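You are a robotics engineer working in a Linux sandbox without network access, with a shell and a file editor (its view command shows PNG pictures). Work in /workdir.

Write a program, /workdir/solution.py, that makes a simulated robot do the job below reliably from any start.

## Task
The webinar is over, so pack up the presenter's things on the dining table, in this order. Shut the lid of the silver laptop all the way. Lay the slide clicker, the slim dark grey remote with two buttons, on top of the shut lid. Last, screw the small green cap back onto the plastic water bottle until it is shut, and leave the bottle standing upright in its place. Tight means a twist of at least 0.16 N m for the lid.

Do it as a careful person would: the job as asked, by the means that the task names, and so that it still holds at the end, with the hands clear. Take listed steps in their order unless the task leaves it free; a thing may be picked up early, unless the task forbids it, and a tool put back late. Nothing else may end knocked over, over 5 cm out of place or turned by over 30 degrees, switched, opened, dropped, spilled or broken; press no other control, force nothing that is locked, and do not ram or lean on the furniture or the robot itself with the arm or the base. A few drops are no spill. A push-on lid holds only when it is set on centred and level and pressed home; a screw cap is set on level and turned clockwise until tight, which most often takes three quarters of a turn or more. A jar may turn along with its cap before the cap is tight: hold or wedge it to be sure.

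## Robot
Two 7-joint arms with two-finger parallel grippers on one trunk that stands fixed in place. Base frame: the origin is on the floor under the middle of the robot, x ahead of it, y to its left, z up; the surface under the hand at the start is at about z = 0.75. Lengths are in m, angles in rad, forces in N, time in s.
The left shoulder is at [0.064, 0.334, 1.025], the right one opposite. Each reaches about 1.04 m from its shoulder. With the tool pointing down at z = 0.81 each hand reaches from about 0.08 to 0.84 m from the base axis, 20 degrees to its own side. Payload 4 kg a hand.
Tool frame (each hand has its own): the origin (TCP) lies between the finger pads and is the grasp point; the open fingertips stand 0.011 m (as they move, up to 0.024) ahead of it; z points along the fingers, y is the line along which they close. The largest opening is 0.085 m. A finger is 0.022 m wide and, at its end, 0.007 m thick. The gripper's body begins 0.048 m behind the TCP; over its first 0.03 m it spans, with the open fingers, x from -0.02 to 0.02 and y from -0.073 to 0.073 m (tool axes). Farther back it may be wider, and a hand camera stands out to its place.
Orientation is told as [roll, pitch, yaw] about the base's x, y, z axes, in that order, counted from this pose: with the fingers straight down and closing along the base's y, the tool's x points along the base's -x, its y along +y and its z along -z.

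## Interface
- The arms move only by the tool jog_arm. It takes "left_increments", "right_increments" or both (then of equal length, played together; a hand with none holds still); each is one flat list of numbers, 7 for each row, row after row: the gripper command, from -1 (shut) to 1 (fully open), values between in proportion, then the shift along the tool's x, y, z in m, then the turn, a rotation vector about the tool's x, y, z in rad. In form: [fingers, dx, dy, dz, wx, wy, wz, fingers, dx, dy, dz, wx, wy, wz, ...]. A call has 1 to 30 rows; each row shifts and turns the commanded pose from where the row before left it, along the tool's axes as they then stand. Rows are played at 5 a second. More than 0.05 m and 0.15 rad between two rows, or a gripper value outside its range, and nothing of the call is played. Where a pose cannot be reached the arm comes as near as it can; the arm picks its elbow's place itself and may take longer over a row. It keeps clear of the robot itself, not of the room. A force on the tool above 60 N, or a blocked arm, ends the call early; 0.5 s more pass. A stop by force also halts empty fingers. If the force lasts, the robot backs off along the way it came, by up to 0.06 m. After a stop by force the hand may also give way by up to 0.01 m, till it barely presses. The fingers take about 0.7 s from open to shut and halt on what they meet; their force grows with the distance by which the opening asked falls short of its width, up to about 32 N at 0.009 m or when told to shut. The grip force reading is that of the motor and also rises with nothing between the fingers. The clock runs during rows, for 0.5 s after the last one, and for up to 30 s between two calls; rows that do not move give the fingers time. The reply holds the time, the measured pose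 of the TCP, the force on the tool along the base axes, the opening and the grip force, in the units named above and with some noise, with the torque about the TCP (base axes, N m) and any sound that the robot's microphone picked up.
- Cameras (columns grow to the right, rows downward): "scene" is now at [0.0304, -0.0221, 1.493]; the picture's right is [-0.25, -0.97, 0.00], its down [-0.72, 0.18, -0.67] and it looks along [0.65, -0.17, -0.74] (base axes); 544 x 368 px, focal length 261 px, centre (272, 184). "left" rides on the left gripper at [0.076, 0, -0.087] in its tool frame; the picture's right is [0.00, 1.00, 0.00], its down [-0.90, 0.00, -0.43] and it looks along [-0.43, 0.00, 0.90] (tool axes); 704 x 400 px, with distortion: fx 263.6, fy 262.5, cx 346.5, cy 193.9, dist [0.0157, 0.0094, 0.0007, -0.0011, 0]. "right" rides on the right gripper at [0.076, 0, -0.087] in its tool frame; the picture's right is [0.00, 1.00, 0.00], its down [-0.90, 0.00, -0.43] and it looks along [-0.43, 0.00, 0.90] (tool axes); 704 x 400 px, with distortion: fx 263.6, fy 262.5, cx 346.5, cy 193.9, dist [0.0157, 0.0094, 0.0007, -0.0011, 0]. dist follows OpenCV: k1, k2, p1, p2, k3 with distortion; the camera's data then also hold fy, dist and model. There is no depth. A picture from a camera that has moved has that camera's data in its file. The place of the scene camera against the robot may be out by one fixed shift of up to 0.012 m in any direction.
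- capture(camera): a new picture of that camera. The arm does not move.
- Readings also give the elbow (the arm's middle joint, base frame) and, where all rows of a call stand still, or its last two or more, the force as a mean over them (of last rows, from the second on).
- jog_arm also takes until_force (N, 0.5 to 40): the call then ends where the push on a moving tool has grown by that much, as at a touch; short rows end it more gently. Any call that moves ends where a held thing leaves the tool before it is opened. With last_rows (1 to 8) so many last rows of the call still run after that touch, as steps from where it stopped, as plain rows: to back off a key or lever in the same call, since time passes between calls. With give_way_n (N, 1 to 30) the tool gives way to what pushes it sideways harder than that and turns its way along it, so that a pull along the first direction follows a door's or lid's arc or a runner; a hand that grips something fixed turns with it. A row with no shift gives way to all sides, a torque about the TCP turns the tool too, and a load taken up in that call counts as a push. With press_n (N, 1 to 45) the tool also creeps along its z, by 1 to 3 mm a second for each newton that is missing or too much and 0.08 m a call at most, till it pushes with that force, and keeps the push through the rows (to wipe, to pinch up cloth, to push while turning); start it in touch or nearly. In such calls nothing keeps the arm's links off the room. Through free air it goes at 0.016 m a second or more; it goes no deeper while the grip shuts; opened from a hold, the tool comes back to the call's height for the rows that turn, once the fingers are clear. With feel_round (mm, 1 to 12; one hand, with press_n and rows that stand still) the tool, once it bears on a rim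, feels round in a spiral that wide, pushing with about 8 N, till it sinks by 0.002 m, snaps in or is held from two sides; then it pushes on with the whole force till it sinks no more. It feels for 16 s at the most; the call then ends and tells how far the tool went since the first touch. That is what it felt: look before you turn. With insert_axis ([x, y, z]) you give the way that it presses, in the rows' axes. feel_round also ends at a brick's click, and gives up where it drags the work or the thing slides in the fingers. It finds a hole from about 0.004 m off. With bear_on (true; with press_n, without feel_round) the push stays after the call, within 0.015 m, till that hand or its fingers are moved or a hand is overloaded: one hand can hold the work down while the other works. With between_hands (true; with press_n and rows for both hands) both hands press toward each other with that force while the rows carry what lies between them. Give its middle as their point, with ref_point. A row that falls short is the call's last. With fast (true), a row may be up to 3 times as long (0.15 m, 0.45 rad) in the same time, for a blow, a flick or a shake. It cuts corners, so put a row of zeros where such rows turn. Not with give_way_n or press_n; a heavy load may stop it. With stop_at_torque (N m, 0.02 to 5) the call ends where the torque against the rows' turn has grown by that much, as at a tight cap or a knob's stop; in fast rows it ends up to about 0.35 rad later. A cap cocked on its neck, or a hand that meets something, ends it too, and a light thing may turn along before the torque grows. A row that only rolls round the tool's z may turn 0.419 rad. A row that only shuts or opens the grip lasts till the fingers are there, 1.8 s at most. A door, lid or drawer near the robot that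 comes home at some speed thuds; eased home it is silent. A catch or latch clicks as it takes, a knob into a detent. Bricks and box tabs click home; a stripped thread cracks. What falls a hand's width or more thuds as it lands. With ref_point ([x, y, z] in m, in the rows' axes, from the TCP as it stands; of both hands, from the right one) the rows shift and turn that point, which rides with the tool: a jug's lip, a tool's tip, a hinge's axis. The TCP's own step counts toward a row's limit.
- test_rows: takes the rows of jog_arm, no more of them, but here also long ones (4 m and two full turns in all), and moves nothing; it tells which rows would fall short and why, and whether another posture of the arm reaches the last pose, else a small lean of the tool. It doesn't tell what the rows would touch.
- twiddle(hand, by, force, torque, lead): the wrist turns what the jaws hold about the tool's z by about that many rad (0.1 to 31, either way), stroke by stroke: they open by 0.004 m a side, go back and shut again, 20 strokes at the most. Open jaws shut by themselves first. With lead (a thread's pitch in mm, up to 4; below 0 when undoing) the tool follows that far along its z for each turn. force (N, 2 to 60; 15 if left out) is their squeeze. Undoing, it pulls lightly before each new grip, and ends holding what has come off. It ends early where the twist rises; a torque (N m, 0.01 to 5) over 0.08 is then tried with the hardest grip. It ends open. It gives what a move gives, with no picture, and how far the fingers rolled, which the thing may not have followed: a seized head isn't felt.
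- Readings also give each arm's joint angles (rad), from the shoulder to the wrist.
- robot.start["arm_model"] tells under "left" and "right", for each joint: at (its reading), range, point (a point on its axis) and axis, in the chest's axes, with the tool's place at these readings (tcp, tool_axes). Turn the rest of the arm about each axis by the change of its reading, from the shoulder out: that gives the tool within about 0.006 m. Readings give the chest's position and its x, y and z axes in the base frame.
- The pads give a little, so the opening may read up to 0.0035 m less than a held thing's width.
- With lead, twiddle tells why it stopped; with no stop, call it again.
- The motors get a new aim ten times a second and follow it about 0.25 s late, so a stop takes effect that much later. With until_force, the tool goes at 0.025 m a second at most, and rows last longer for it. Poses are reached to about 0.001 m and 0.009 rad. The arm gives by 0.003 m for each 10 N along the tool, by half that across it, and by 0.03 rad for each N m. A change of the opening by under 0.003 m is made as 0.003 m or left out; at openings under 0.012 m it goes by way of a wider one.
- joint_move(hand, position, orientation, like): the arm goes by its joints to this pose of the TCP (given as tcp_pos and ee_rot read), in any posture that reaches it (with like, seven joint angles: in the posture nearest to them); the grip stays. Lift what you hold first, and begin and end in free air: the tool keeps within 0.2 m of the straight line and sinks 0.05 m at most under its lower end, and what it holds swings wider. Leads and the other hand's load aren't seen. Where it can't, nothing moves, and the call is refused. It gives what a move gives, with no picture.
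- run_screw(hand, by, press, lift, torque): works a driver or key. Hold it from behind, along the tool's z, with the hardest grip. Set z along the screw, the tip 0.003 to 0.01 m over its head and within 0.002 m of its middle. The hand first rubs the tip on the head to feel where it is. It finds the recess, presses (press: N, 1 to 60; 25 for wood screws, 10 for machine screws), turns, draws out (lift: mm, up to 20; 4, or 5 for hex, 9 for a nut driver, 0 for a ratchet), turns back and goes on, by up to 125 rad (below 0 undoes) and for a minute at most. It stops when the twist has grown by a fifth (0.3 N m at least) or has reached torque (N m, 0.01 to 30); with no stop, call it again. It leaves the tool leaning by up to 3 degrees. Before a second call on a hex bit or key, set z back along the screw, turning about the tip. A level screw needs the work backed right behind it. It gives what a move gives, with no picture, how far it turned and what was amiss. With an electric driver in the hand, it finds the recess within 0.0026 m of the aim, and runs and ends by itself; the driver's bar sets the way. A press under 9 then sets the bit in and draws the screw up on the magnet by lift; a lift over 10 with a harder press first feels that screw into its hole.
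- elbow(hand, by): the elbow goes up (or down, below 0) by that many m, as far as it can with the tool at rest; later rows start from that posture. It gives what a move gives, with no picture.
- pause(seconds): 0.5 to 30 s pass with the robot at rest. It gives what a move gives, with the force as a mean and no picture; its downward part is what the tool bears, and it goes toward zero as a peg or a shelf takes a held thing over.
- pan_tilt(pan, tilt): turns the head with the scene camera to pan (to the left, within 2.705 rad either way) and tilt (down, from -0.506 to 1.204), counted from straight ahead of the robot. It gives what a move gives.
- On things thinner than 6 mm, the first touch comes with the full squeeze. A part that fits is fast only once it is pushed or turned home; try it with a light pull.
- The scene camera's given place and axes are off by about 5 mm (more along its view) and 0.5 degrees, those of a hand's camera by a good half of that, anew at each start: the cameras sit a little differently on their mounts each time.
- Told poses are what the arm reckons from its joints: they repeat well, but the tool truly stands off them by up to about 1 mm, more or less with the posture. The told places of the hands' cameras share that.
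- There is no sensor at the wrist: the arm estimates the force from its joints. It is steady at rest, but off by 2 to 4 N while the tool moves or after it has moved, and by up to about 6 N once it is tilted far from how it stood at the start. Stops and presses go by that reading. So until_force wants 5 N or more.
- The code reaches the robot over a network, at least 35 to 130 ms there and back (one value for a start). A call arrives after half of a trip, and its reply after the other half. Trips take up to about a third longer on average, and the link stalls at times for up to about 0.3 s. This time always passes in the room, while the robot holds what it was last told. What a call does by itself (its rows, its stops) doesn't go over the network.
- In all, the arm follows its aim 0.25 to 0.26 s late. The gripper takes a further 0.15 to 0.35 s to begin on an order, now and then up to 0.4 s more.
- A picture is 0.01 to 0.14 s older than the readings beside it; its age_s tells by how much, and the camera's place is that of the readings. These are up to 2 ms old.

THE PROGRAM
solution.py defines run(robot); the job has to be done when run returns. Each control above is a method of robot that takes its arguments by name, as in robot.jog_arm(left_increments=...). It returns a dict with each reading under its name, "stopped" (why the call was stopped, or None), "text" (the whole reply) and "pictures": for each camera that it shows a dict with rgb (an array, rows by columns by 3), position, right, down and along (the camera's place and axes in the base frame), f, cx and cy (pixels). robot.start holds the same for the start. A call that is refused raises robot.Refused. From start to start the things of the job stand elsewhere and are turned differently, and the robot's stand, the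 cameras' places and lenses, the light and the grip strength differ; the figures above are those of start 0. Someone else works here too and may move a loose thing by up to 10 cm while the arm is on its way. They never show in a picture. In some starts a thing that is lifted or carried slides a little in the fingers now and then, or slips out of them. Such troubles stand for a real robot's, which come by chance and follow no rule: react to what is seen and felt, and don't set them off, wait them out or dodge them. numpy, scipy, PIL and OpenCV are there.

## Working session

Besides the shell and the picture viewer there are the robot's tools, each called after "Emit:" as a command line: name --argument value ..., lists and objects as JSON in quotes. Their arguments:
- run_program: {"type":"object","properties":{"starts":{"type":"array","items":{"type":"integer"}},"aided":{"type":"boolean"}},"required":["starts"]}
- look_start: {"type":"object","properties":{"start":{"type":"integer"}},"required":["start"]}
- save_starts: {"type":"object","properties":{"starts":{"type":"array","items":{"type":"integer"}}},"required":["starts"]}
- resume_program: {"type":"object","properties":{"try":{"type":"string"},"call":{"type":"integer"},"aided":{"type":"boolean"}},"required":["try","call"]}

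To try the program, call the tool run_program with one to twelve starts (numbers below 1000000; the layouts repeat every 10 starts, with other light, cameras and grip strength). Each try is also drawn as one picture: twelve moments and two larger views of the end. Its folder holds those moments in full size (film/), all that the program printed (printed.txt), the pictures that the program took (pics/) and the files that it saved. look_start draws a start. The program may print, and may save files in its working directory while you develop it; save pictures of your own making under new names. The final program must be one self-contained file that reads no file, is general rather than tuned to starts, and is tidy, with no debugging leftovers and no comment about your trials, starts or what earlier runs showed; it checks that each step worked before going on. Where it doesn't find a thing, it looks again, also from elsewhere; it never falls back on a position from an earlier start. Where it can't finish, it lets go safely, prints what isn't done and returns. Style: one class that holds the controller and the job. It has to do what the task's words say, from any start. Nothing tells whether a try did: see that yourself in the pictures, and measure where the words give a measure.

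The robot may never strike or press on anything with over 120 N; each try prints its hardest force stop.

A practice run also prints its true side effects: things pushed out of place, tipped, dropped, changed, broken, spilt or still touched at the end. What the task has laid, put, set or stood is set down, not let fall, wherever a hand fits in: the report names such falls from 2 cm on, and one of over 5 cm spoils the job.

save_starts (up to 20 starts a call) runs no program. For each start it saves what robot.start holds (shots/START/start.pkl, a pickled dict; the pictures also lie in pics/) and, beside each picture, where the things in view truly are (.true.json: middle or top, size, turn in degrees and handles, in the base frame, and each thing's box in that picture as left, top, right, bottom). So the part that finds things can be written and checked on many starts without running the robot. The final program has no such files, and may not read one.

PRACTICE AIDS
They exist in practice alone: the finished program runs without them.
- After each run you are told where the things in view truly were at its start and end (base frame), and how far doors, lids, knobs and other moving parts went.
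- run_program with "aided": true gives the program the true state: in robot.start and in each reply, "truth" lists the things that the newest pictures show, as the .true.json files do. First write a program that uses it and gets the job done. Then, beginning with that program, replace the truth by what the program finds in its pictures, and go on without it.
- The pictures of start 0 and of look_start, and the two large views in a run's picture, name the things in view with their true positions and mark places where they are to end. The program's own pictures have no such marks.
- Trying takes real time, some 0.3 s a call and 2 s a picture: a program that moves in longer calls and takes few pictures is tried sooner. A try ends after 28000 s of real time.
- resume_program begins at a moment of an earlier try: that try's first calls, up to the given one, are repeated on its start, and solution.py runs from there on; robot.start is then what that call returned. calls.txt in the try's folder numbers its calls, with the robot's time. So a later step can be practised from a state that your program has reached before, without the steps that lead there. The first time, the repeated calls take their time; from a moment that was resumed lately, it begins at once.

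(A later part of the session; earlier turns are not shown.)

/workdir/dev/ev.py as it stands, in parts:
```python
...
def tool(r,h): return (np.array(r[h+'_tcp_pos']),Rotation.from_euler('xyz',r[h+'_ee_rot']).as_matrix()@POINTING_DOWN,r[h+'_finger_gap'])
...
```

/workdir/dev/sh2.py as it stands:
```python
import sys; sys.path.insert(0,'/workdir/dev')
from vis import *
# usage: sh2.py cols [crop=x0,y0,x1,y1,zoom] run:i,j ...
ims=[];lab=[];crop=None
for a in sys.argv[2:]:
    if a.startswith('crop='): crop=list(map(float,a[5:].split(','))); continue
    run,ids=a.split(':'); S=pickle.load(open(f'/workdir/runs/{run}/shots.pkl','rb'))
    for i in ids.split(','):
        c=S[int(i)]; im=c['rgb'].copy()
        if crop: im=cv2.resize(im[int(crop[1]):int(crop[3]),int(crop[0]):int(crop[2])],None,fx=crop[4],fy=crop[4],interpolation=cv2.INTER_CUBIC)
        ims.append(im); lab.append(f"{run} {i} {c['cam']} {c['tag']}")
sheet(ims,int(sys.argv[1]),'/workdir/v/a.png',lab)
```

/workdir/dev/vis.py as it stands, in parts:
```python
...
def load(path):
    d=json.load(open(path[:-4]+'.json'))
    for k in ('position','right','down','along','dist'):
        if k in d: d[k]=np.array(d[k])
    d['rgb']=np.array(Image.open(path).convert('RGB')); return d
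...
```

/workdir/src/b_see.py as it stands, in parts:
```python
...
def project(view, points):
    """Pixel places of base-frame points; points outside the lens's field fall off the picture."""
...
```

```bash
cd /workdir && grep -n "" runs/012_start9/printed.txt | sed -n '45,135p' | cut -c1-215
```

```text
45:#38 t=83.1 r travel<go_to [0.3003, -0.559, 1.1801] [0.0, 0.007, -1.45] F [-0.4, -0.2, -0.7] Tz 0.01 g 0.0851 0.1
46:#39 t=86.4 r travel<pick [0.4922, -0.2935, 0.8712] [-0.007, -0.007, -1.037] F [0.3, -1.7, 1.5] Tz 0.03 g 0.0564 0.0
47:#41 pic10 right look_again<pick s=[0.495, -0.281, 0.759],-57.0,0 w=[0.468, -0.389, 0.856],163.0,0 l=[0.5, -0.15, 0.756],0.0,0 [0.4924, -0.2938, 0.8711]
48:      match_clicker [ 0.4973 -0.285   5.3174] 0.982 1.0s
49:      match_clicker [ 0.4463 -0.3226  0.2536] 0.493 0.9s
50:#42 t=91.2 r travel<pick [0.4968, -0.2852, 0.8021] [-0.007, 0.005, -0.965] F [0.8, -0.2, 0.4] Tz -0.01 g 0.0564 0.0
51:#44 pic11 right look_again<pick s=[0.495, -0.281, 0.759],-57.0,0 w=[0.468, -0.389, 0.856],163.0,0 l=[0.5, -0.15, 0.756],0.0,0 [0.4967, -0.2854, 0.8026]
52:      match_clicker [ 0.4974 -0.2852  5.3194] 0.976 1.0s
53:      match_clicker [ 0.4492 -0.2568  3.5363] 0.429 0.9s
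54:#45 t=95.1 r pick<fetch [0.4979, -0.2847, 0.8026] [-0.003, 0.002, -0.965] F [0.7, -0.4, 0.2] Tz 0.0 g 0.0564 0.1
55:#46 t=98.9 r touch_down<pick [0.4971, -0.2848, 0.7699] [-0.003, 0.002, -0.967] F [0.3, -1.1, 1.4] Tz -0.03 g 0.0564 0.0 stopped in row 16 (right hand): FORCE
56:#47 t=99.7 r to_height<pick [0.4977, -0.2843, 0.7755] [-0.003, 0.002, -0.967] F [0.6, -0.1, -0.4] Tz -0.14 g 0.0564 0.1
57:#48 t=101.0 r fingers<grasp [0.4975, -0.2842, 0.7756] [-0.003, 0.002, -0.967] F [0.5, 0.0, -0.3] Tz -0.14 g 0.034 29.6
58:#49 t=102.6 r to_height<set_down [0.4982, -0.2849, 0.822] [-0.002, 0.002, -0.967] F [-0.4, -0.9, -1.3] Tz -0.16 g 0.034 29.9
59:#50 t=104.2 r travel<set_down [0.399, -0.2404, 0.8203] [0.002, 0.004, -0.81] F [1.3, -0.8, 0.5] Tz -0.06 g 0.034 30.0
60:#51 t=108.9 r touch_down<set_down [0.3994, -0.2399, 0.7757] [0.0, 0.002, -0.812] F [-0.4, 0.2, 1.3] Tz -0.05 g 0.034 30.3 stopped in row 20 (right hand): FORCE
61:#52 t=110.3 r fingers<release [0.3994, -0.2399, 0.7757] [0.0, 0.002, -0.812] F [-0.1, 0.0, 0.7] Tz -0.06 g 0.0559 0.0
62:#53 t=111.8 r to_height<set_down [0.3988, -0.24, 0.8752] [0.002, 0.0, -0.812] F [0.0, 0.0, -0.1] Tz -0.26 g 0.0559 0.1
63:#55 pic12 right look_again<fetch s=[0.397, -0.237, 0.759],-47.0,0 w=[0.468, -0.389, 0.856],163.0,0 l=[0.5, -0.15, 0.756],0.0,0 [0.3988, -0.2397, 0.8748]
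64:      match_clicker [ 0.3998 -0.24    5.482 ] 0.981 0.9s
65:      match_clicker [ 0.4669 -0.3226  6.1927] 0.474 1.0s
66:#56 t=118.1 r travel<go_to [0.2996, -0.5594, 1.1803] [0.002, 0.0, -1.445] F [-0.1, 0.3, -0.7] Tz -0.15 g 0.0849 0.0
67:#57 t=122.3 l travel<pick [0.3995, -0.2404, 0.8729] [0.0, -0.003, 2.339] F [0.4, 0.4, -0.2] Tz -0.06 g 0.0559 0.1
68:#59 pic13 left look_again<pick s=[0.397, -0.237, 0.759],-47.0,0 w=[0.468, -0.389, 0.856],163.0,0 l=[0.5, -0.15, 0.756],0.0,0 [0.3999, -0.24, 0.8728]
69:      match_clicker [ 0.396  -0.237   5.4652] 0.998 1.0s
70:      match_clicker [ 0.4078 -0.2101  0.4085] 0.491 1.1s
71:#60 t=126.6 l travel<pick [0.3957, -0.2373, 0.8034] [-0.002, 0.002, 2.327] F [-0.5, 1.0, -0.6] Tz 0.04 g 0.0559 0.2
72:#62 pic14 left look_again<pick s=[0.397, -0.237, 0.759],-47.0,0 w=[0.468, -0.389, 0.856],163.0,0 l=[0.5, -0.15, 0.756],0.0,0 [0.3958, -0.2369, 0.8035]
73:      match_clicker [ 0.3958 -0.2369  5.4663] 0.999 1.0s
74:      match_clicker [ 0.4158 -0.3214  4.7112] 0.451 1.0s
75:#63 t=130.7 l pick<fetch [0.3958, -0.2369, 0.8035] [-0.002, 0.002, 2.327] F [-0.7, 0.6, -0.4] Tz 0.03 g 0.0559 0.0
76:#64 t=134.6 l touch_down<pick [0.3965, -0.2374, 0.7698] [-0.002, 0.002, 2.327] F [-0.2, 0.6, 1.1] Tz 0.06 g 0.0559 0.3 stopped in row 16 (left hand): FORCE
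77:#65 t=135.4 l to_height<pick [0.3963, -0.2368, 0.7756] [-0.002, 0.002, 2.327] F [-0.3, 1.1, -0.8] Tz -0.07 g 0.0559 0.0
78:#66 t=136.7 l fingers<grasp [0.3963, -0.2369, 0.7758] [-0.002, 0.002, 2.327] F [-0.4, 1.4, -0.6] Tz -0.07 g 0.034 30.2
79:#67 t=138.1 l to_height<set_down [0.3961, -0.2373, 0.8214] [-0.004, 0.002, 2.327] F [1.9, 2.5, -1.8] Tz 0.01 g 0.034 29.9
80:#68 t=143.1 l travel<set_down [0.732, 0.153, 0.8217] [-0.004, -0.005, 2.632] F [0.6, 0.2, -1.2] Tz -0.08 g 0.034 29.5
81:#69 t=146.1 l touch_down<set_down [0.7328, 0.1533, 0.8011] [0.0, 0.002, 2.639] F [1.2, 0.5, 0.6] Tz -0.1 g 0.034 29.8 stopped in row 12 (left hand): FORCE
82:#70 t=147.2 l fingers<release [0.7318, 0.153, 0.8008] [0.0, -0.005, 2.639] F [0.5, 0.1, 0.0] Tz -0.1 g 0.0559 0.0
83:#71 t=148.8 l to_height<set_down [0.7312, 0.154, 0.8982] [0.0, -0.005, 2.639] F [1.4, 1.2, -0.9] Tz -0.1 g 0.0559 0.1
84:#73 pic15 left look_again<lay_clicker s=[0.732, 0.154, 0.782],-29.0,0 w=[0.468, -0.389, 0.856],163.0,0 l=[0.5, -0.15, 0.756],0.0,0 [0.7316, 0.154, 0.899]
85:      match_clicker [0.7243 0.1568 5.787 ] 0.935 1.1s
86:      match_clicker [0.7315 0.1541 5.801 ] 0.994 1.1s
87:#74 t=155.9 l travel<go_to [0.4193, 0.3614, 1.1491] [-0.002, 0.0, 0.876] F [1.1, 0.4, -1.3] Tz -0.13 g 0.0849 0.0
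88:#75 t=159.6 r travel<pick [0.5034, -0.1508, 0.8728] [-0.002, -0.004, -1.447] F [1.3, -0.9, 0.3] Tz -0.03 g 0.0541 0.1
89:#77 pic16 right look_again<pick s=[0.732, 0.154, 0.782],-29.0,0 w=[0.468, -0.389, 0.856],163.0,0 l=[0.5, -0.15, 0.756],0.0,0 [0.5035, -0.1511, 0.873]
90:      match_cap [ 0.5006 -0.1521] 0.979 0.4s
91:      match_cap [ 0.5012 -0.1459] 0.492 0.5s
92:#78 t=162.8 r travel<pick [0.5003, -0.1517, 0.7987] [0.0, -0.002, -1.447] F [-0.6, -2.2, 0.7] Tz -0.04 g 0.0541 0.0
93:#80 pic17 right look_again<pick s=[0.732, 0.154, 0.782],-29.0,0 w=[0.468, -0.389, 0.856],163.0,0 l=[0.5, -0.15, 0.756],0.0,0 [0.5006, -0.1517, 0.7985]
94:      match_cap [ 0.5008 -0.1515] 0.964 0.4s
95:      match_cap [ 0.5004 -0.1427] 0.336 0.4s
96:#81 t=165.7 r pick<fetch [0.5007, -0.1517, 0.7985] [0.002, -0.002, -1.447] F [-0.3, -2.4, 0.9] Tz -0.04 g 0.0541 0.1
97:#82 t=169.1 r touch_down<pick [0.5011, -0.1517, 0.7703] [-0.002, 0.0, -1.45] F [-0.7, -2.0, 0.6] Tz -0.06 g 0.0541 0.0 stopped in row 14 (right hand): FORCE
98:#83 t=169.9 r to_height<pick [0.5009, -0.1516, 0.7761] [-0.002, 0.0, -1.45] F [-0.5, -1.3, -0.5] Tz -0.08 g 0.0541 0.0
99:#84 t=171.3 r fingers<grasp [0.5009, -0.1516, 0.7761] [-0.002, 0.0, -1.45] F [-0.4, -1.2, -0.6] Tz -0.08 g 0.0313 30.3
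100:#85 t=172.7 r fingers<release [0.5009, -0.1516, 0.7761] [-0.002, 0.0, -1.45] F [-0.5, -1.3, -0.6] Tz -0.07 g 0.0545 0.1
101:#86 t=175.7 r take_cap<close_bottle [0.5004, -0.1515, 0.7758] [-0.007, -0.004, -3.028] F [0.1, -2.6, -0.6] Tz -0.15 g 0.0545 0.0
102:#87 t=177.2 r fingers<grasp [0.501, -0.1514, 0.7761] [-0.005, -0.003, -3.026] F [0.4, -2.8, -0.2] Tz -0.08 g 0.0313 29.7
103:#89 pic18 right take_cap<close_bottle s=[0.732, 0.154, 0.782],-29.0,0 w=[0.468, -0.389, 0.856],163.0,0 l=[0.501, -0.151, 0.757],0.0,0 [0.501, -0.1514, 0.7761]
104:      match_cap [ 0.499  -0.1513] 0.922 0.4s
105:#90 t=180.3 r to_height<take_cap [0.5006, -0.1522, 0.8158] [-0.007, -0.003, -3.027] F [-1.3, -1.5, -0.7] Tz -0.1 g 0.0313 29.8
106:#91 t=182.6 r travel<hover_over_neck [0.4834, -0.2688, 0.9712] [-0.004, 0.002, 2.838] F [1.3, -3.4, -1.2] Tz -0.12 g 0.0 24.4 heard: thud stopped in row 9 (right hand): the held thing left the tool
107:Trouble: the cap slipped out of the fingers.
108:#92 t=184.0 r travel<pick [0.5002, -0.1511, 0.8722] [0.004, -0.002, 2.834] F [0.2, -2.1, 0.1] Tz -0.02 g 0.0545 0.0
109:#94 pic19 right look_again<pick s=[0.732, 0.154, 0.782],-29.0,0 w=[0.468, -0.389, 0.856],163.0,0 l=[0.53, -0.233, 0.756],-92.0,180 [0.5002, -0.1513, 0.8729]
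110:      match_cap [ 0.5262 -0.2336] 0.976 0.4s
111:      match_cap [ 0.5317 -0.2263] 0.603 0.4s
112:#95 t=186.9 r to_height<pick [0.5002, -0.1513, 0.8729] [0.0, 0.0, 2.836] F [0.4, -1.6, 0.1] Tz -0.1 g 0.0545 0.0
113:#96 t=188.2 r travel<pick [0.5261, -0.234, 0.8731] [-0.002, 0.002, 2.902] F [-0.7, -0.7, 0.2] Tz -0.08 g 0.0545 0.0
114:#98 pic20 right look_again<pick s=[0.732, 0.154, 0.782],-29.0,0 w=[0.468, -0.389, 0.856],163.0,0 l=[0.53, -0.233, 0.756],-92.0,180 [0.5262, -0.2339, 0.8734]
115:      match_cap [ 0.5265 -0.2324] 0.955 0.4s
116:      match_cap [ 0.5345 -0.2347] 0.924 0.4s
117:#99 t=191.5 r travel<pick [0.5261, -0.2317, 0.7979] [0.0, -0.005, 2.91] F [0.9, -1.5, -1.4] Tz 0.05 g 0.0545 0.1
118:#101 pic21 right look_again<pick s=[0.732, 0.154, 0.782],-29.0,0 w=[0.468, -0.389, 0.856],163.0,0 l=[0.53, -0.233, 0.756],-92.0,180 [0.5263, -0.2317, 0.798]
119:      match_cap [ 0.5264 -0.2325] 0.939 0.4s
120:      match_cap [ 0.5357 -0.2345] 0.404 0.4s
121:#102 t=194.2 r pick<fetch [0.5261, -0.2327, 0.7979] [0.0, -0.005, 2.91] F [1.0, -1.4, -1.2] Tz -0.02 g 0.0545 0.0
122:#103 t=197.6 r touch_down<pick [0.5262, -0.2326, 0.7704] [0.0, -0.005, 2.91] F [0.2, -0.9, 0.1] Tz -0.02 g 0.0545 0.4 stopped in row 14 (right hand): FORCE
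123:#104 t=198.4 r to_height<pick [0.5263, -0.2333, 0.7761] [0.002, -0.005, 2.91] F [1.0, -1.5, -1.1] Tz -0.08 g 0.0545 0.1
124:#105 t=199.8 r fingers<grasp [0.5265, -0.2332, 0.7764] [0.0, -0.005, 2.91] F [0.8, -1.4, -0.8] Tz -0.08 g 0.0308 30.0
125:#106 t=201.2 r fingers<release [0.5265, -0.2332, 0.7764] [0.0, -0.005, 2.91] F [1.0, -1.3, -1.2] Tz -0.09 g 0.0541 0.1
126:#107 t=204.3 r take_cap<close_bottle [0.5256, -0.2331, 0.776] [0.005, -0.005, 1.334] F [-0.5, -1.2, -0.5] Tz -0.13 g 0.0541 0.1
127:#108 t=206.0 r fingers<grasp [0.5264, -0.2332, 0.7765] [0.005, -0.005, 1.335] F [-0.7, -0.9, 0.2] Tz -0.11 g 0.0315 29.5
128:#110 pic22 right take_cap<close_bottle s=[0.732, 0.154, 0.782],-29.0,0 w=[0.468, -0.389, 0.856],163.0,0 l=[0.526, -0.232, 0.757],-92.0,180 [0.5264, -0.2332, 0.7765]
129:      match_cap [ 0.5272 -0.2291] 0.84 0.4s
130:#111 t=209.0 r to_height<take_cap [0.5261, -0.2328, 0.8163] [0.005, -0.005, 1.334] F [-0.8, -0.9, -1.1] Tz -0.15 g 0.0315 30.0
131:#112 t=212.9 r travel<hover_over_neck [0.4648, -0.3853, 1.0179] [0.002, 0.002, 2.41] F [0.2, -1.0, -0.5] Tz -0.12 g 0.0315 29.9
132:#114 pic23 right see_neck<hover_over_neck s=[0.732, 0.154, 0.782],-29.0,0 w=[0.468, -0.389, 0.856],163.0,0 l=[0.465, -0.385, 0.998],-30.0,179 [0.4648, -0.3849, 1.0181]
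133:      match_cap [ 0.4623 -0.3824] 0.914 0.4s
134:      match_ring [ 0.4652 -0.3868] 0.418 0.4s
135:#115 t=221.0 r travel<hover_over_neck [0.4798, -0.3988, 1.0178] [0.002, 0.003, -0.733] F [0.0, -0.6, -0.7] Tz -0.07 g 0.0308 29.4
```

```bash
cd /workdir && grep -n "" runs/012_start5/printed.txt | sed -n '110,135p' | cut -c1-215; echo; for r in 012_start2 012_start6 012_start7 012_start8 011_start1 011_start2 011_start4; do echo == $r; grep -n -E "Trouble|heard|left the tool|tight" runs/$r/printed.txt | cut -c1-220; done; echo; grep -h -E "take_cap<close_bottle s=|see_neck" -A2 runs/012_start6/printed.txt | grep -E "pic|match" | cut -c1-200
```

```text
110:#95 t=176.3 r to_height<take_cap [0.4615, -0.1015, 0.8162] [0.001, 0.0, 2.154] F [-0.9, 0.5, -1.3] Tz -0.11 g 0.0315 28.7
111:#96 t=178.3 r travel<hover_over_neck [0.5311, -0.13, 0.9472] [0.005, -0.002, 2.386] F [-0.7, 1.2, -1.2] Tz -0.1 g 0.0 23.1 heard: thud stopped in row 7 (right hand): the held thing left the tool
112:Trouble: the cap slipped out of the fingers.
113:#97 t=179.5 r travel<pick [0.4609, -0.1018, 0.8735] [0.002, 0.0, 2.718] F [-2.5, 1.5, 1.4] Tz 0.05 g 0.0536 0.0
114:#99 pic20 right look_again<pick s=[0.712, 0.195, 0.782],61.0,0 w=[0.665, -0.183, 0.856],46.0,0 l=[0.546, -0.076, 0.766],102.0,90 [0.4614, -0.1019, 0.8738]
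115:      match_cap [ 0.5498 -0.0733] 0.388 0.4s
116:      match_cap [ 0.5386 -0.0833] 0.34 0.5s
117:#100 t=182.3 r to_height<pick [0.4614, -0.1015, 0.8723] [0.0, 0.0, 2.716] F [-2.6, 1.4, 1.3] Tz 0.11 g 0.0536 0.0
118:#101 t=188.2 r travel<go_to [0.4205, -0.2998, 1.2005] [0.004, -0.003, -0.452] F [-2.7, -0.7, -1.4] Tz -0.02 g 0.0539 0.1
119:#103 pic21 right search<pick s=[0.712, 0.195, 0.782],61.0,0 w=[0.665, -0.183, 0.856],46.0,0 l=[0.546, -0.076, 0.766],102.0,90 [0.4205, -0.3001, 1.2001]
120:      match_cap [ 0.5495 -0.0707] 0.948 0.5s
121:      match_cap [ 0.5408 -0.0791] 0.875 0.4s
122:#104 t=193.1 r travel<pick [0.5498, -0.0707, 0.8722] [-0.007, 0.0, -0.349] F [-2.3, -0.4, -0.3] Tz 0.0 g 0.0539 0.0
123:#106 pic22 right look_again<pick s=[0.712, 0.195, 0.782],61.0,0 w=[0.665, -0.183, 0.856],46.0,0 l=[0.546, -0.076, 0.766],102.0,90 [0.5497, -0.0709, 0.8721]
124:      match_cap [ 0.5547 -0.0743] 0.541 0.3s
125:      match_cap [ 0.5484 -0.071 ] 0.459 0.4s
126:#107 t=195.7 r to_height<pick [0.5496, -0.0714, 0.8737] [-0.002, 0.002, -0.351] F [-1.5, -1.3, -1.1] Tz 0.06 g 0.0536 0.0
127:#108 t=198.6 r travel<go_to [0.4195, -0.3011, 1.1996] [0.007, 0.0, -0.45] F [-1.9, -0.3, -1.4] Tz 0.03 g 0.0536 0.0
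128:#110 pic23 right search<pick s=[0.712, 0.195, 0.782],61.0,0 w=[0.665, -0.183, 0.856],46.0,0 l=[0.546, -0.076, 0.766],102.0,90 [0.4199, -0.3006, 1.1997]
129:      match_cap [ 0.5489 -0.0715] 0.956 0.6s
130:      match_cap [ 0.5404 -0.0802] 0.886 0.6s
131:#111 t=203.9 r travel<pick [0.5487, -0.0728, 0.8714] [-0.009, 0.003, -0.349] F [-2.2, -0.8, -0.1] Tz 0.02 g 0.0536 0.1
132:#113 pic24 right look_again<pick s=[0.712, 0.195, 0.782],61.0,0 w=[0.665, -0.183, 0.856],46.0,0 l=[0.546, -0.076, 0.766],102.0,90 [0.5489, -0.0724, 0.8721]
133:      match_cap [ 0.5545 -0.0743] 0.536 0.4s
134:      match_cap [ 0.5479 -0.0715] 0.458 0.4s
135:#114 t=206.6 r to_height<pick [0.549, -0.0723, 0.8731] [-0.007, 0.001, -0.349] F [-2.0, -0.6, 0.3] Tz 0.0 g 0.0539 0.1

== 012_start2
90:The cap is tight after 0.76 turns, at 0.55 N m.
== 012_start6
14:#12 t=32.5 l touch_down<shut_laptop [0.6893, 0.3025, 0.7965] [-0.002, 0.002, 1.066] F [-0.8, 0.0, 1.8] Tz 0.11 g 0.0 32.2 heard: thud stopped in row 11 (left hand): FORCE
66:Trouble: the cap has slid in the fingers.
97:Trouble: the cap has slid in the fingers.
128:Trouble: the cap has slid in the fingers.
== 012_start7
66:Trouble: the cap has slid in the fingers.
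106:Trouble: the cap has slid in the fingers.
162:The cap is tight after 0.76 turns, at 0.45 N m.
== 012_start8
92:The cap is tight after 0.76 turns, at 0.59 N m.
== 011_start1
90:The cap is tight after 0.76 turns, at 0.41 N m.
== 011_start2
93:Trouble: the bottle's neck is not to be seen.
149:Trouble: the bottle's neck is not to be seen.
205:Trouble: the bottle's neck is not to be seen.
== 011_start4
89:The cap is tight after 0.76 turns, at 0.76 N m.

#50 pic11 right take_cap<close_bottle s=[0.717, 0.19, 0.782],61.0,0 w=[0.621, -0.199, 0.856],-89.0,0 l=[0.447, -0.1, 0.757],0.0,0 [0.4484, -0.1003, 0.7763]
      match_cap [ 0.4494 -0.0988] 0.754 0.4s
#54 pic12 right see_neck<hover_over_neck s=[0.717, 0.19, 0.782],61.0,0 w=[0.621, -0.199, 0.856],-89.0,0 l=[0.609, -0.198, 0.997],-22.0,0 [0.6096, -0.1988, 1.0172]
      match_cap [ 0.611  -0.1978] 0.711 0.5s
      match_ring [ 0.6217 -0.1977] 0.411 0.4s
#57 pic13 right see_neck<hover_over_neck s=[0.717, 0.19, 0.782],61.0,0 w=[0.621, -0.199, 0.856],-89.0,0 l=[0.628, -0.205, 0.998],158.0,0 [0.6286, -0.2057, 1.0177]
      match_cap [ 0.6268 -0.2101] 0.591 0.4s
#77 pic16 right take_cap<close_bottle s=[0.717, 0.19, 0.782],61.0,0 w=[0.621, -0.199, 0.856],-89.0,0 l=[0.438, -0.099, 0.757],30.0,0 [0.439, -0.0992, 0.7764]
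      match_cap [ 0.4416 -0.0999] 0.857 0.4s
#81 pic17 right see_neck<hover_over_neck s=[0.717, 0.19, 0.782],61.0,0 w=[0.621, -0.199, 0.856],-89.0,0 l=[0.609, -0.199, 0.996],65.0,0 [0.61, -0.1996, 1.0157]
      match_cap [ 0.6113 -0.1986] 0.692 0.4s
      match_ring [ 0.6215 -0.1975] 0.42 0.4s
#84 pic18 right see_neck<hover_over_neck s=[0.717, 0.19, 0.782],61.0,0 w=[0.621, -0.199, 0.856],-89.0,0 l=[0.628, -0.205, 0.997],-115.0,0 [0.6289, -0.2065, 1.0171]
      match_cap [ 0.6272 -0.2104] 0.604 0.4s
#104 pic21 right take_cap<close_bottle s=[0.717, 0.19, 0.782],61.0,0 w=[0.621, -0.199, 0.856],-89.0,0 l=[0.438, -0.097, 0.757],115.0,0 [0.4393, -0.0973, 0.7768]
      match_cap [ 0.4414 -0.0977] 0.845 0.4s
#108 pic22 right see_neck<hover_over_neck s=[0.717, 0.19, 0.782],61.0,0 w=[0.621, -0.199, 0.856],-89.0,0 l=[0.609, -0.199, 0.997],150.0,0 [0.6097, -0.1999, 1.0171]
      match_cap [ 0.6111 -0.199 ] 0.658 0.4s
      match_ring [ 0.6217 -0.1977] 0.419 0.4s
#111 pic23 right see_neck<hover_over_neck s=[0.717, 0.19, 0.782],61.0,0 w=[0.621, -0.199, 0.856],-89.0,0 l=[0.628, -0.205, 0.997],-30.0,0 [0.6287, -0.2058, 1.0168]
      match_cap [ 0.627  -0.2098] 0.586 0.5s
```

```bash
cd /workdir && python3 dev/sh2.py 3 012_start9:16,17,18,19,20,21 && cp v/a.png v/b.png && python3 dev/sh2.py 3 crop=260,150,440,330,2.4 012_start5:14,15,16 012_start9:18,22,23
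```

```text
(no output)
```

View /workdir/v/b.png

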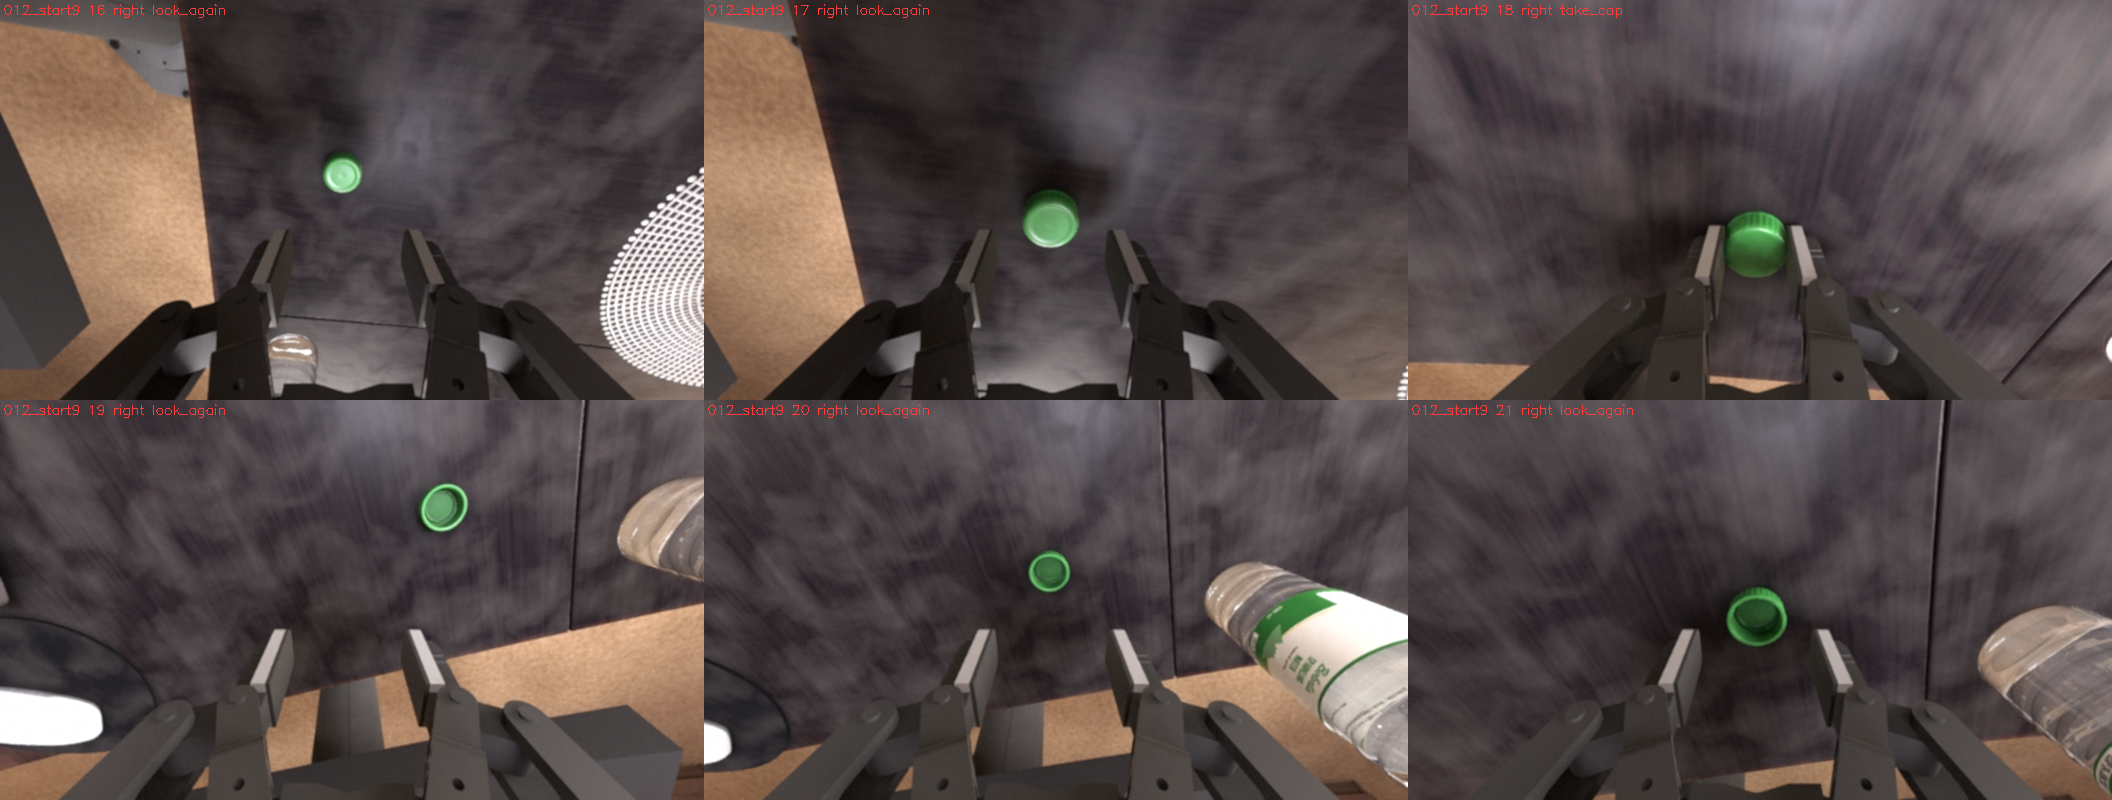

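View /workdir/v/a.png

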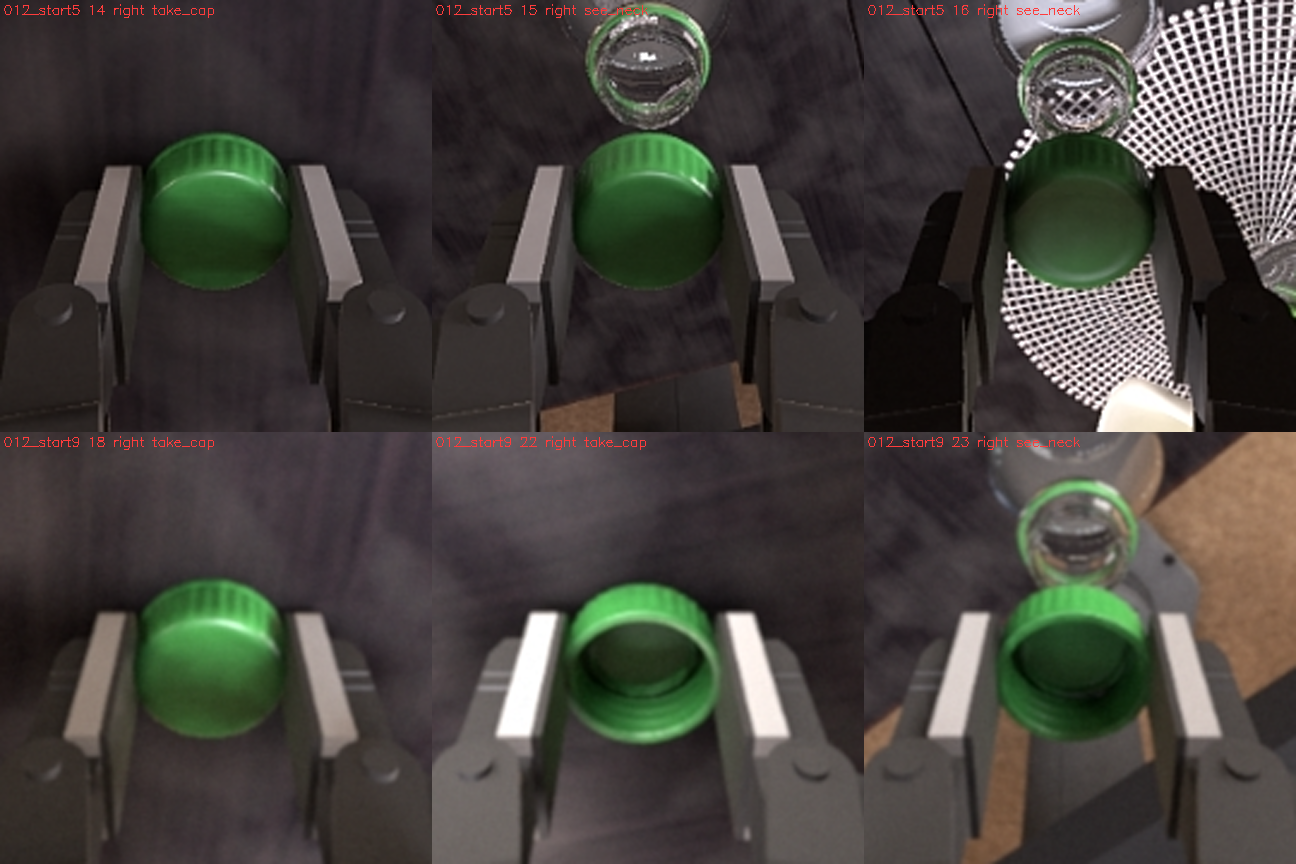

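```bash
cd /workdir && ls runs/012_start9 runs/012_start9/film | head -40; cat dev/vis.py; python3 - <<'E'
import pickle,numpy as np
s=pickle.load(open('/workdir/shots/0/start.pkl','rb'))
m=s['arm_model']
for h in m:
    print(h)
    v=m[h]
    if isinstance(v,dict):
        for k,x in v.items(): print(' ',k,x)
    else: print(v)
E
```

```text
runs/012_start9:
calls.txt
film
film.png
pics
printed.txt
shots.pkl
solution.py

runs/012_start9/film:
00_0s.png
01_29s.png
02_49s.png
03_77s.png
04_99s.png
05_118s.png
06_143s.png
07_176s.png
08_209s.png
09_276s.png
10_326s.png
11_383s.png
import numpy as np, cv2, json, pickle, glob, os
from PIL import Image
np.set_printoptions(precision=4, suppress=True, linewidth=160)
def load(path):
    d=json.load(open(path[:-4]+'.json'))
    for k in ('position','right','down','along','dist'):
        if k in d: d[k]=np.array(d[k])
    d['rgb']=np.array(Image.open(path).convert('RGB')); return d
def project(c,P):
    d=np.asarray(P,float)-c['position']
    z=d@c['along']; z=np.where(z>1e-3,z,1e-3); x=d@c['right']/z; y=d@c['down']/z
    k1,k2,p1,p2,k3=c.get('dist',np.zeros(5))
    r=x*x+y*y; s=1+k1*r+k2*r*r+k3*r**3
    u=x*s+2*p1*x*y+p2*(r+2*x*x); v=y*s+p1*(r+2*y*y)+2*p2*x*y
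    return np.stack([c['cx']+c['f']*u,c['cy']+c.get('fy',c['f'])*v],-1)
def ortho(c,z,x0,x1,y0,y1,res):
    xs=np.arange(x1,x0,-res); ys=np.arange(y1,y0,-res)
    X,Y=np.meshgrid(xs,ys,indexing='ij')
    uv=project(c,np.stack([X,Y,np.full_like(X,z)],-1)).astype(np.float32)-0.5
    return cv2.remap(c['rgb'],uv[...,0],uv[...,1],cv2.INTER_CUBIC)
def sheet(ims,cols,path,labels=None):
    h=max(i.shape[0] for i in ims); w=max(i.shape[1] for i in ims)
    rows=(len(ims)+cols-1)//cols
    W=np.zeros((rows*h,cols*w,3),np.uint8)
    for k,i in enumerate(ims):
        if i.ndim==2: i=np.dstack([i]*3)
        i=np.ascontiguousarray(i)
        if labels: cv2.putText(i,str(labels[k]),(3,14),0,0.45,(255,60,60),1)
        W[k//cols*h:k//cols*h+i.shape[0],k%cols*w:k%cols*w+i.shape[1]]=i
    Image.fromarray(W).save(path)
left
  at [0.72309, 0.26197, 0.01431, 1.04842, -0.00367, 1.83068, 2.43299]
  range [[-3.05433, 3.05433], [-2.19911, 2.19911], [-3.05433, 3.05433], [0.03491, 2.53073], [-3.05433, 3.05433], [-2.04204, 2.04204], [-3.05433, 3.05433]]
  point [[0.06, 0.33, -0.1284], [0.0636, 0.334, 0.0], [0.1086, 0.3027, 0.2032], [0.1453, 0.2618, 0.4064], [0.2939, 0.1257, 0.46], [0.3714, 0.0588, 0.4873], [0.3714, 0.0587, 0.3198]]
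  axis [[0.0, 0.0, -1.0], [0.6617, 0.7498, 0.0], [0.1942, -0.1714, 0.9659], [0.6512, 0.7589, 0.0037], [0.7327, -0.63, 0.2574], [0.652, 0.7583, 0.0002], [0.0005, -0.0001, -1.0]]
  slides [False, False, False, False, False, False, False]
  tcp [0.3714, 0.0586, 0.1778]
  tool_axes [[-1.0, 0.0016, -0.0005], [0.0016, 1.0, -0.0001], [0.0005, -0.0001, -1.0]]
right
  at [0.55205, -0.04259, 0.08221, 1.42209, 0.00332, 1.76191, 2.6721]
  range [[-3.05433, 3.05433], [-2.19911, 2.19911], [-3.05433, 3.05433], [0.03491, 2.53073], [-3.05433, 3.05433], [-2.04204, 2.04204], [-3.05433, 3.05433]]
  point [[0.06, -0.33, -0.1284], [0.0628, -0.3346, 0.0], [0.0585, -0.3447, 0.2102], [0.048, -0.3437, 0.4204], [0.2276, -0.2455, 0.46], [0.3203, -0.1983, 0.4802], [0.3202, -0.1981, 0.3127]]
  axis [[0.0, 0.0, 1.0], [-0.5245, 0.8514, 0.0], [0.0363, 0.0223, -0.9991], [-0.4529, 0.8915, 0.0035], [-0.8756, -0.4441, -0.19], [-0.4524, 0.8918, 0.0002], [0.0001, -0.0002, 1.0]]
  slides [False, False, False, False, False, False, False]
  tcp [0.3202, -0.1981, 0.1707]
  tool_axes [[-1.0, 0.0001, 0.0001], [0.0001, 1.0, 0.0002], [-0.0001, 0.0002, -1.0]]
```

```bash
cd /workdir && python3 - <<'E'
import sys; sys.path.insert(0,'dev')
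from ev import *
S=pickle.load(open('runs/012_start3/shots.pkl','rb'))
ims=[]
for c in (S[24],[c for c in S if c['cam']=='scene'][0]):
    z=3
    im=cv2.resize(c['rgb'],None,fx=z,fy=z,interpolation=cv2.INTER_CUBIC)
    for h in ('left','right'):
        p,R,g=tool(c['read'],h)
        for q,col in (((0,0,0),(255,0,0)),((0.076,0,-0.087),(0,255,0)),((0,0,-0.1),(0,0,255)),((0,0,-0.2),(0,0,255)),((0,0,-0.3),(0,0,255))):
            u=(project(c,p+R@np.array(q))+0.5)*z
            cv2.circle(im,(int(u[0]),int(u[1])),5,col,-1)
    ims.append(im[:620])
cv2.imwrite('v/a.png',np.vstack(ims)[...,::-1])
E
```

```text
(no output)
```

View /workdir/v/a.png

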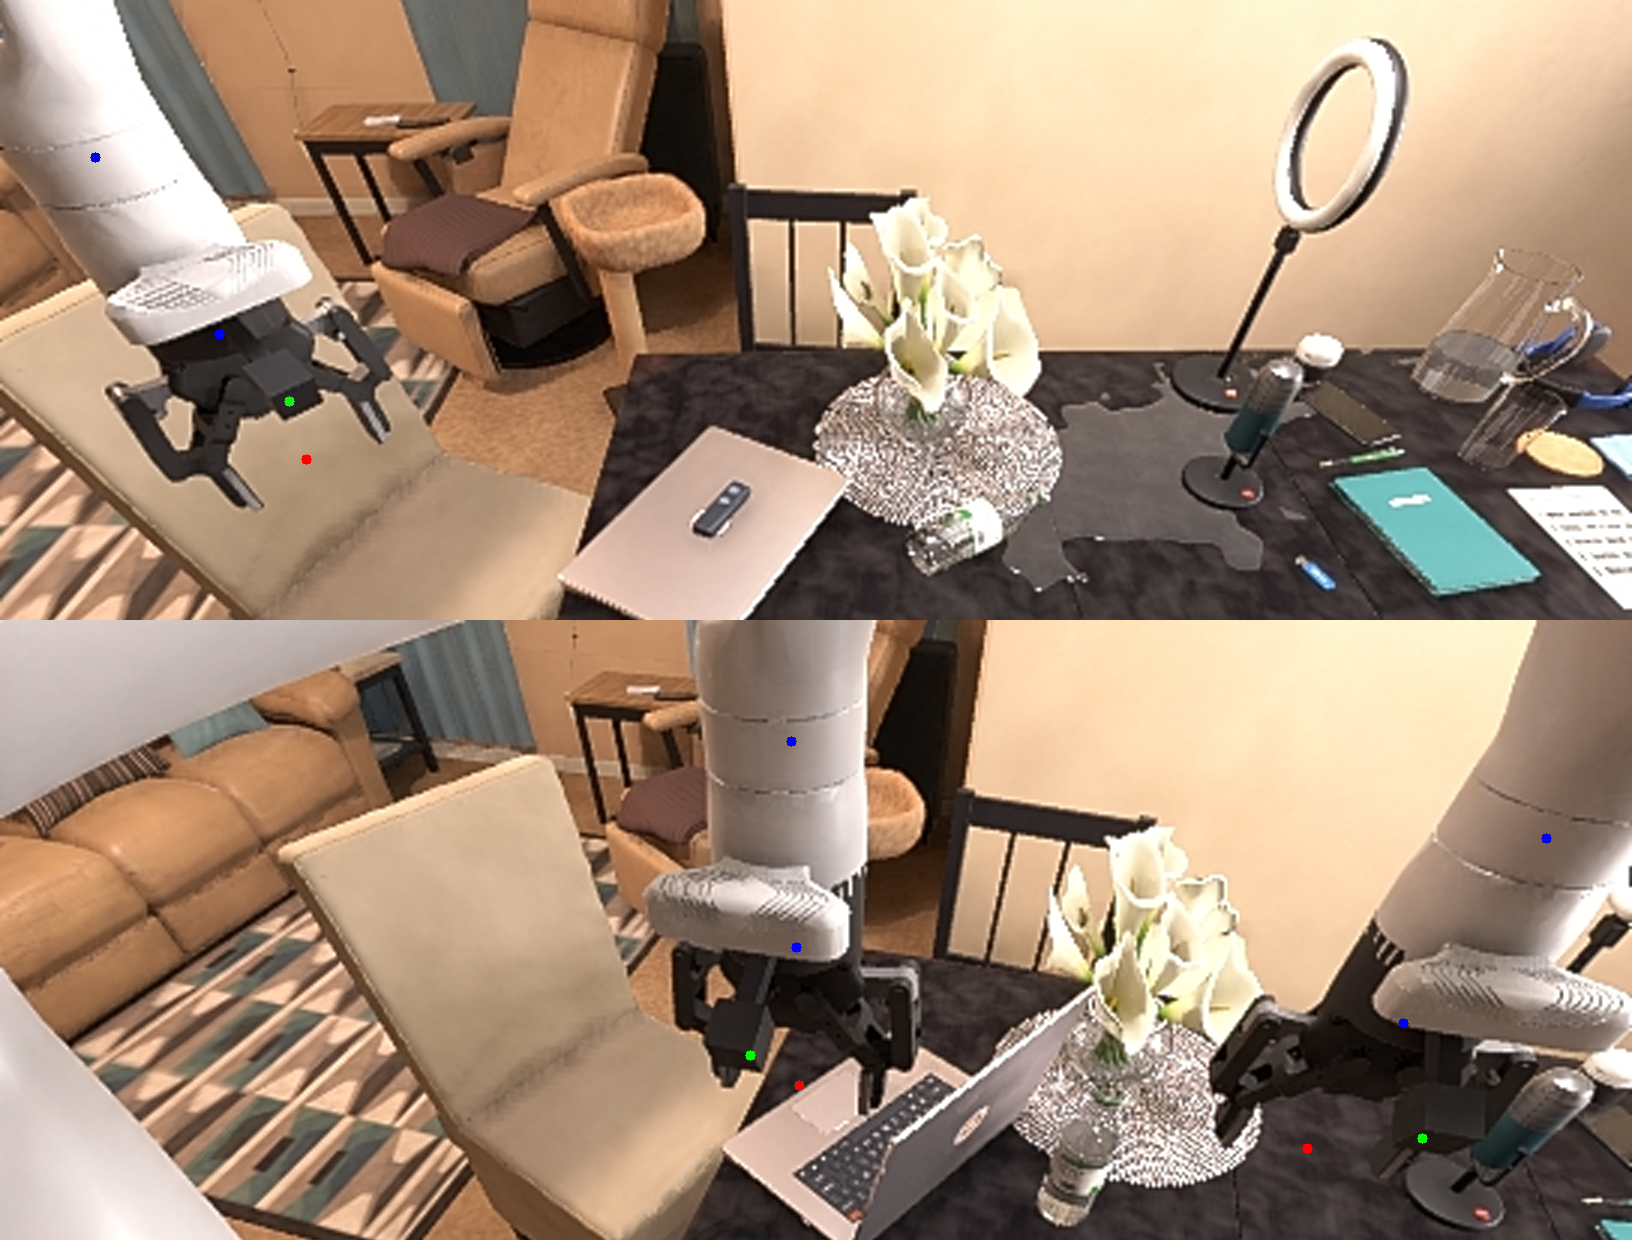

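```bash
cd /workdir && cat > dev/t10.py <<'E'
import sys; sys.path.insert(0,'/workdir/dev')
from ev import *
for f in sorted(glob.glob('/workdir/runs/*/shots.pkl')):
    run=f.split('/')[-2]
    if int(run[:3])<int(sys.argv[1]): continue
    S=pickle.load(open(f,'rb')); out=[]; prev={}
    for i,c in enumerate(S):
        T=c['truth']
        if not T: continue
        for n in ('slide clicker','lid','water bottle'):
            if n in T:
                p=np.array(T[n]['centre'])
                if n in prev and np.linalg.norm(p-prev[n])>0.012 and p[2]<0.77+(n=='water bottle')*.1 and prev[n][2]<0.77+(n=='water bottle')*.1: out.append(f"[{i} {n} moved {np.linalg.norm(p-prev[n]):.3f}]")
                prev[n]=p
        if c['tag'] in('see_neck','take_cap'):
            p,R,g=tool(c['read'],'right'); d=R.T@(np.array(T['lid']['centre'])-p)*1000
            out.append(f"{i}:({d[0]:.1f},{d[1]:.1f},{d[2]:.1f},t{T['lid']['tilt']})")
    print(run,*out)
E
python3 dev/t10.py 9
```

```text
009_start0 13:(-1.2,-0.3,19.5,t0) 14:(-0.5,0.2,20.2,t1) 15:(0.0,0.7,19.5,t1) 19:(-1.9,0.7,19.5,t0) 20:(-0.8,0.0,20.4,t1) 21:(-0.4,0.2,20.2,t1) 25:(-0.1,0.3,19.3,t0) 26:(0.4,-0.6,19.6,t0) 27:(0.2,0.5,19.4,t0) 31:(-0.1,0.3,19.5,t0) 32:(-0.9,-0.1,19.9,t0) 33:(0.1,0.8,19.6,t0) 37:(-0.0,0.1,19.1,t0) 38:(0.6,0.1,18.9,t1) 39:(1.3,0.7,19.2,t1) 43:(-0.8,0.2,19.5,t0) 44:(-0.8,0.4,19.5,t0) 45:(0.6,0.3,20.2,t0)
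009_start3
010_start0 [7 slide clicker moved 0.066]
010_start1
010_start2
010_start3 [7 slide clicker moved 0.091] 15:(-0.3,-0.1,18.5,t0) 16:(-0.7,-0.5,18.7,t0) 17:(-0.1,0.6,18.8,t0) 18:(-0.5,0.1,19.1,t0) 19:(0.3,0.3,18.6,t0) 23:(0.6,0.1,19.1,t0) 24:(0.2,-0.2,19.8,t0) 28:(0.3,0.1,19.5,t0) 29:(0.2,-0.2,19.9,t0) 30:(0.4,0.7,19.6,t0) 31:(0.0,0.2,20.1,t0) 32:(0.3,-0.4,20.2,t0) 36:(-0.8,0.4,18.8,t0) 37:(0.0,0.1,19.4,t0) 38:(0.7,-0.5,19.5,t1) 39:(0.2,0.2,19.1,t0) 40:(-0.3,-0.2,18.9,t0) 41:(0.4,-0.2,19.4,t0) 45:(-0.8,0.5,19.1,t0) 46:(-0.8,-0.1,19.7,t0) 50:(-0.7,0.5,19.0,t0) 51:(-0.4,-0.2,19.3,t0) 52:(0.0,0.4,19.9,t0) 53:(-0.1,-0.2,19.0,t0) 54:(0.6,0.0,19.7,t0) 55:(0.1,-0.1,19.3,t0)
011_start1 11:(1.4,0.1,20.1,t0) 12:(1.2,-0.0,19.0,t0) 13:(0.6,0.7,18.9,t0) 14:(0.5,0.8,19.0,t0) 15:(0.6,0.7,18.9,t0) 16:(0.5,0.7,19.0,t0)
011_start2 [7 slide clicker moved 0.072] 13:(-0.6,-0.7,19.1,t0) 14:(-0.4,-0.4,19.2,t0) 15:(-0.7,0.1,19.6,t0) 16:(-0.2,-0.5,19.7,t0) 17:(-0.5,0.7,19.3,t0) 18:(-1.0,-0.4,19.7,t0) 19:(-0.2,0.4,19.4,t0) 22:(-0.5,-0.4,18.7,t0) 23:(0.3,-0.1,19.3,t1) 24:(0.1,0.4,19.2,t1) 25:(0.2,0.2,19.1,t0) 26:(-0.7,0.4,19.3,t1) 27:(-0.2,0.1,19.0,t1) 28:(-0.3,0.4,19.4,t0) 29:(0.2,0.3,19.1,t0) 30:(-0.3,0.6,19.8,t0) 33:(0.1,-0.2,18.9,t0) 34:(-0.1,-0.0,19.4,t0) 35:(0.4,0.0,18.9,t0) 36:(0.4,-0.2,19.7,t0) 37:(-0.0,-0.4,19.0,t0) 38:(0.9,-0.1,19.9,t0) 39:(0.1,-0.5,19.2,t0) 40:(-0.0,0.1,19.8,t0) 41:(0.1,-0.0,19.4,t0)
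011_start4 11:(-0.2,-1.1,18.2,t0) 12:(-0.0,-0.7,18.4,t0) 13:(0.6,0.6,18.3,t0) 14:(0.5,0.3,18.3,t0) 15:(0.5,0.4,18.3,t0) 16:(0.4,0.5,18.4,t0)
012_start2 11:(-0.5,-0.6,19.1,t0) 12:(-1.0,-0.1,20.0,t0) 13:(-0.5,0.1,19.3,t0) 14:(-0.2,0.4,19.1,t0) 15:(-0.2,0.4,19.1,t0) 16:(-0.1,0.3,19.2,t0)
012_start3 [7 slide clicker moved 0.052] [9 slide clicker moved 0.012] [9 water bottle moved 0.139] 14:(-0.4,-0.1,19.3,t0) 15:(-0.4,0.1,19.6,t0) 27:(-0.1,0.1,19.0,t0) 30:(-0.4,0.1,18.6,t0)
012_start5 [8 slide clicker moved 0.040] 14:(-0.4,0.0,19.2,t0) 15:(-0.0,-0.2,19.5,t0) 16:(0.1,0.1,20.0,t0) 19:(0.6,0.2,18.8,t0) [20 lid moved 0.088]
012_start6 11:(-1.3,-0.3,19.3,t0) 12:(-0.8,-0.6,20.2,t0) 13:(0.7,0.5,19.7,t0) 16:(-0.8,0.7,19.4,t0) 17:(-1.0,-0.2,19.7,t0) 18:(1.4,1.0,20.1,t0) 21:(-0.8,0.9,19.8,t0) 22:(-0.9,-0.6,20.1,t0) 23:(1.0,0.4,19.8,t0)
012_start7 11:(-1.0,0.3,18.4,t0) 12:(-1.1,0.4,19.8,t0) 13:(0.0,-0.2,18.8,t0) 16:(0.2,0.7,18.6,t0) 17:(-0.9,0.2,19.7,t0) 18:(1.1,-0.2,18.9,t0) 19:(1.0,-0.5,19.0,t0) 20:(1.0,-0.5,19.0,t0) 23:(-0.1,1.2,18.7,t0) 24:(-0.7,0.4,19.5,t0) 25:(0.8,-0.5,19.3,t0) 26:(0.9,-0.5,19.3,t0) 27:(0.9,-0.4,19.3,t0) 28:(0.9,-0.4,19.4,t0)
012_start8 11:(0.1,-0.3,19.0,t0) 12:(-0.0,-0.6,19.5,t1) 13:(-0.2,0.5,19.3,t1) 14:(-0.2,0.5,19.4,t1) 15:(-0.2,0.5,19.4,t1) 16:(-0.2,0.5,19.4,t1)
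012_start9 [7 slide clicker moved 0.053] [10 slide clicker moved 0.017] [12 slide clicker moved 0.107] 18:(0.1,-0.3,19.1,t0) [19 lid moved 0.087] 22:(-1.0,0.6,19.5,t180) 23:(0.1,-0.2,20.1,t179) 24:(-0.3,0.2,18.8,t180) 25:(-0.3,0.2,19.7,t180) 26:(-0.3,0.2,19.7,t180) 27:(-0.3,0.2,19.8,t180) 30:(-0.9,-0.4,19.5,t180) 31:(-0.4,0.0,19.6,t180) 32:(-0.0,0.0,19.6,t179) 33:(-0.1,0.1,19.6,t179) 34:(-0.1,0.1,19.6,t179) 35:(-0.1,0.1,19.6,t179)
```

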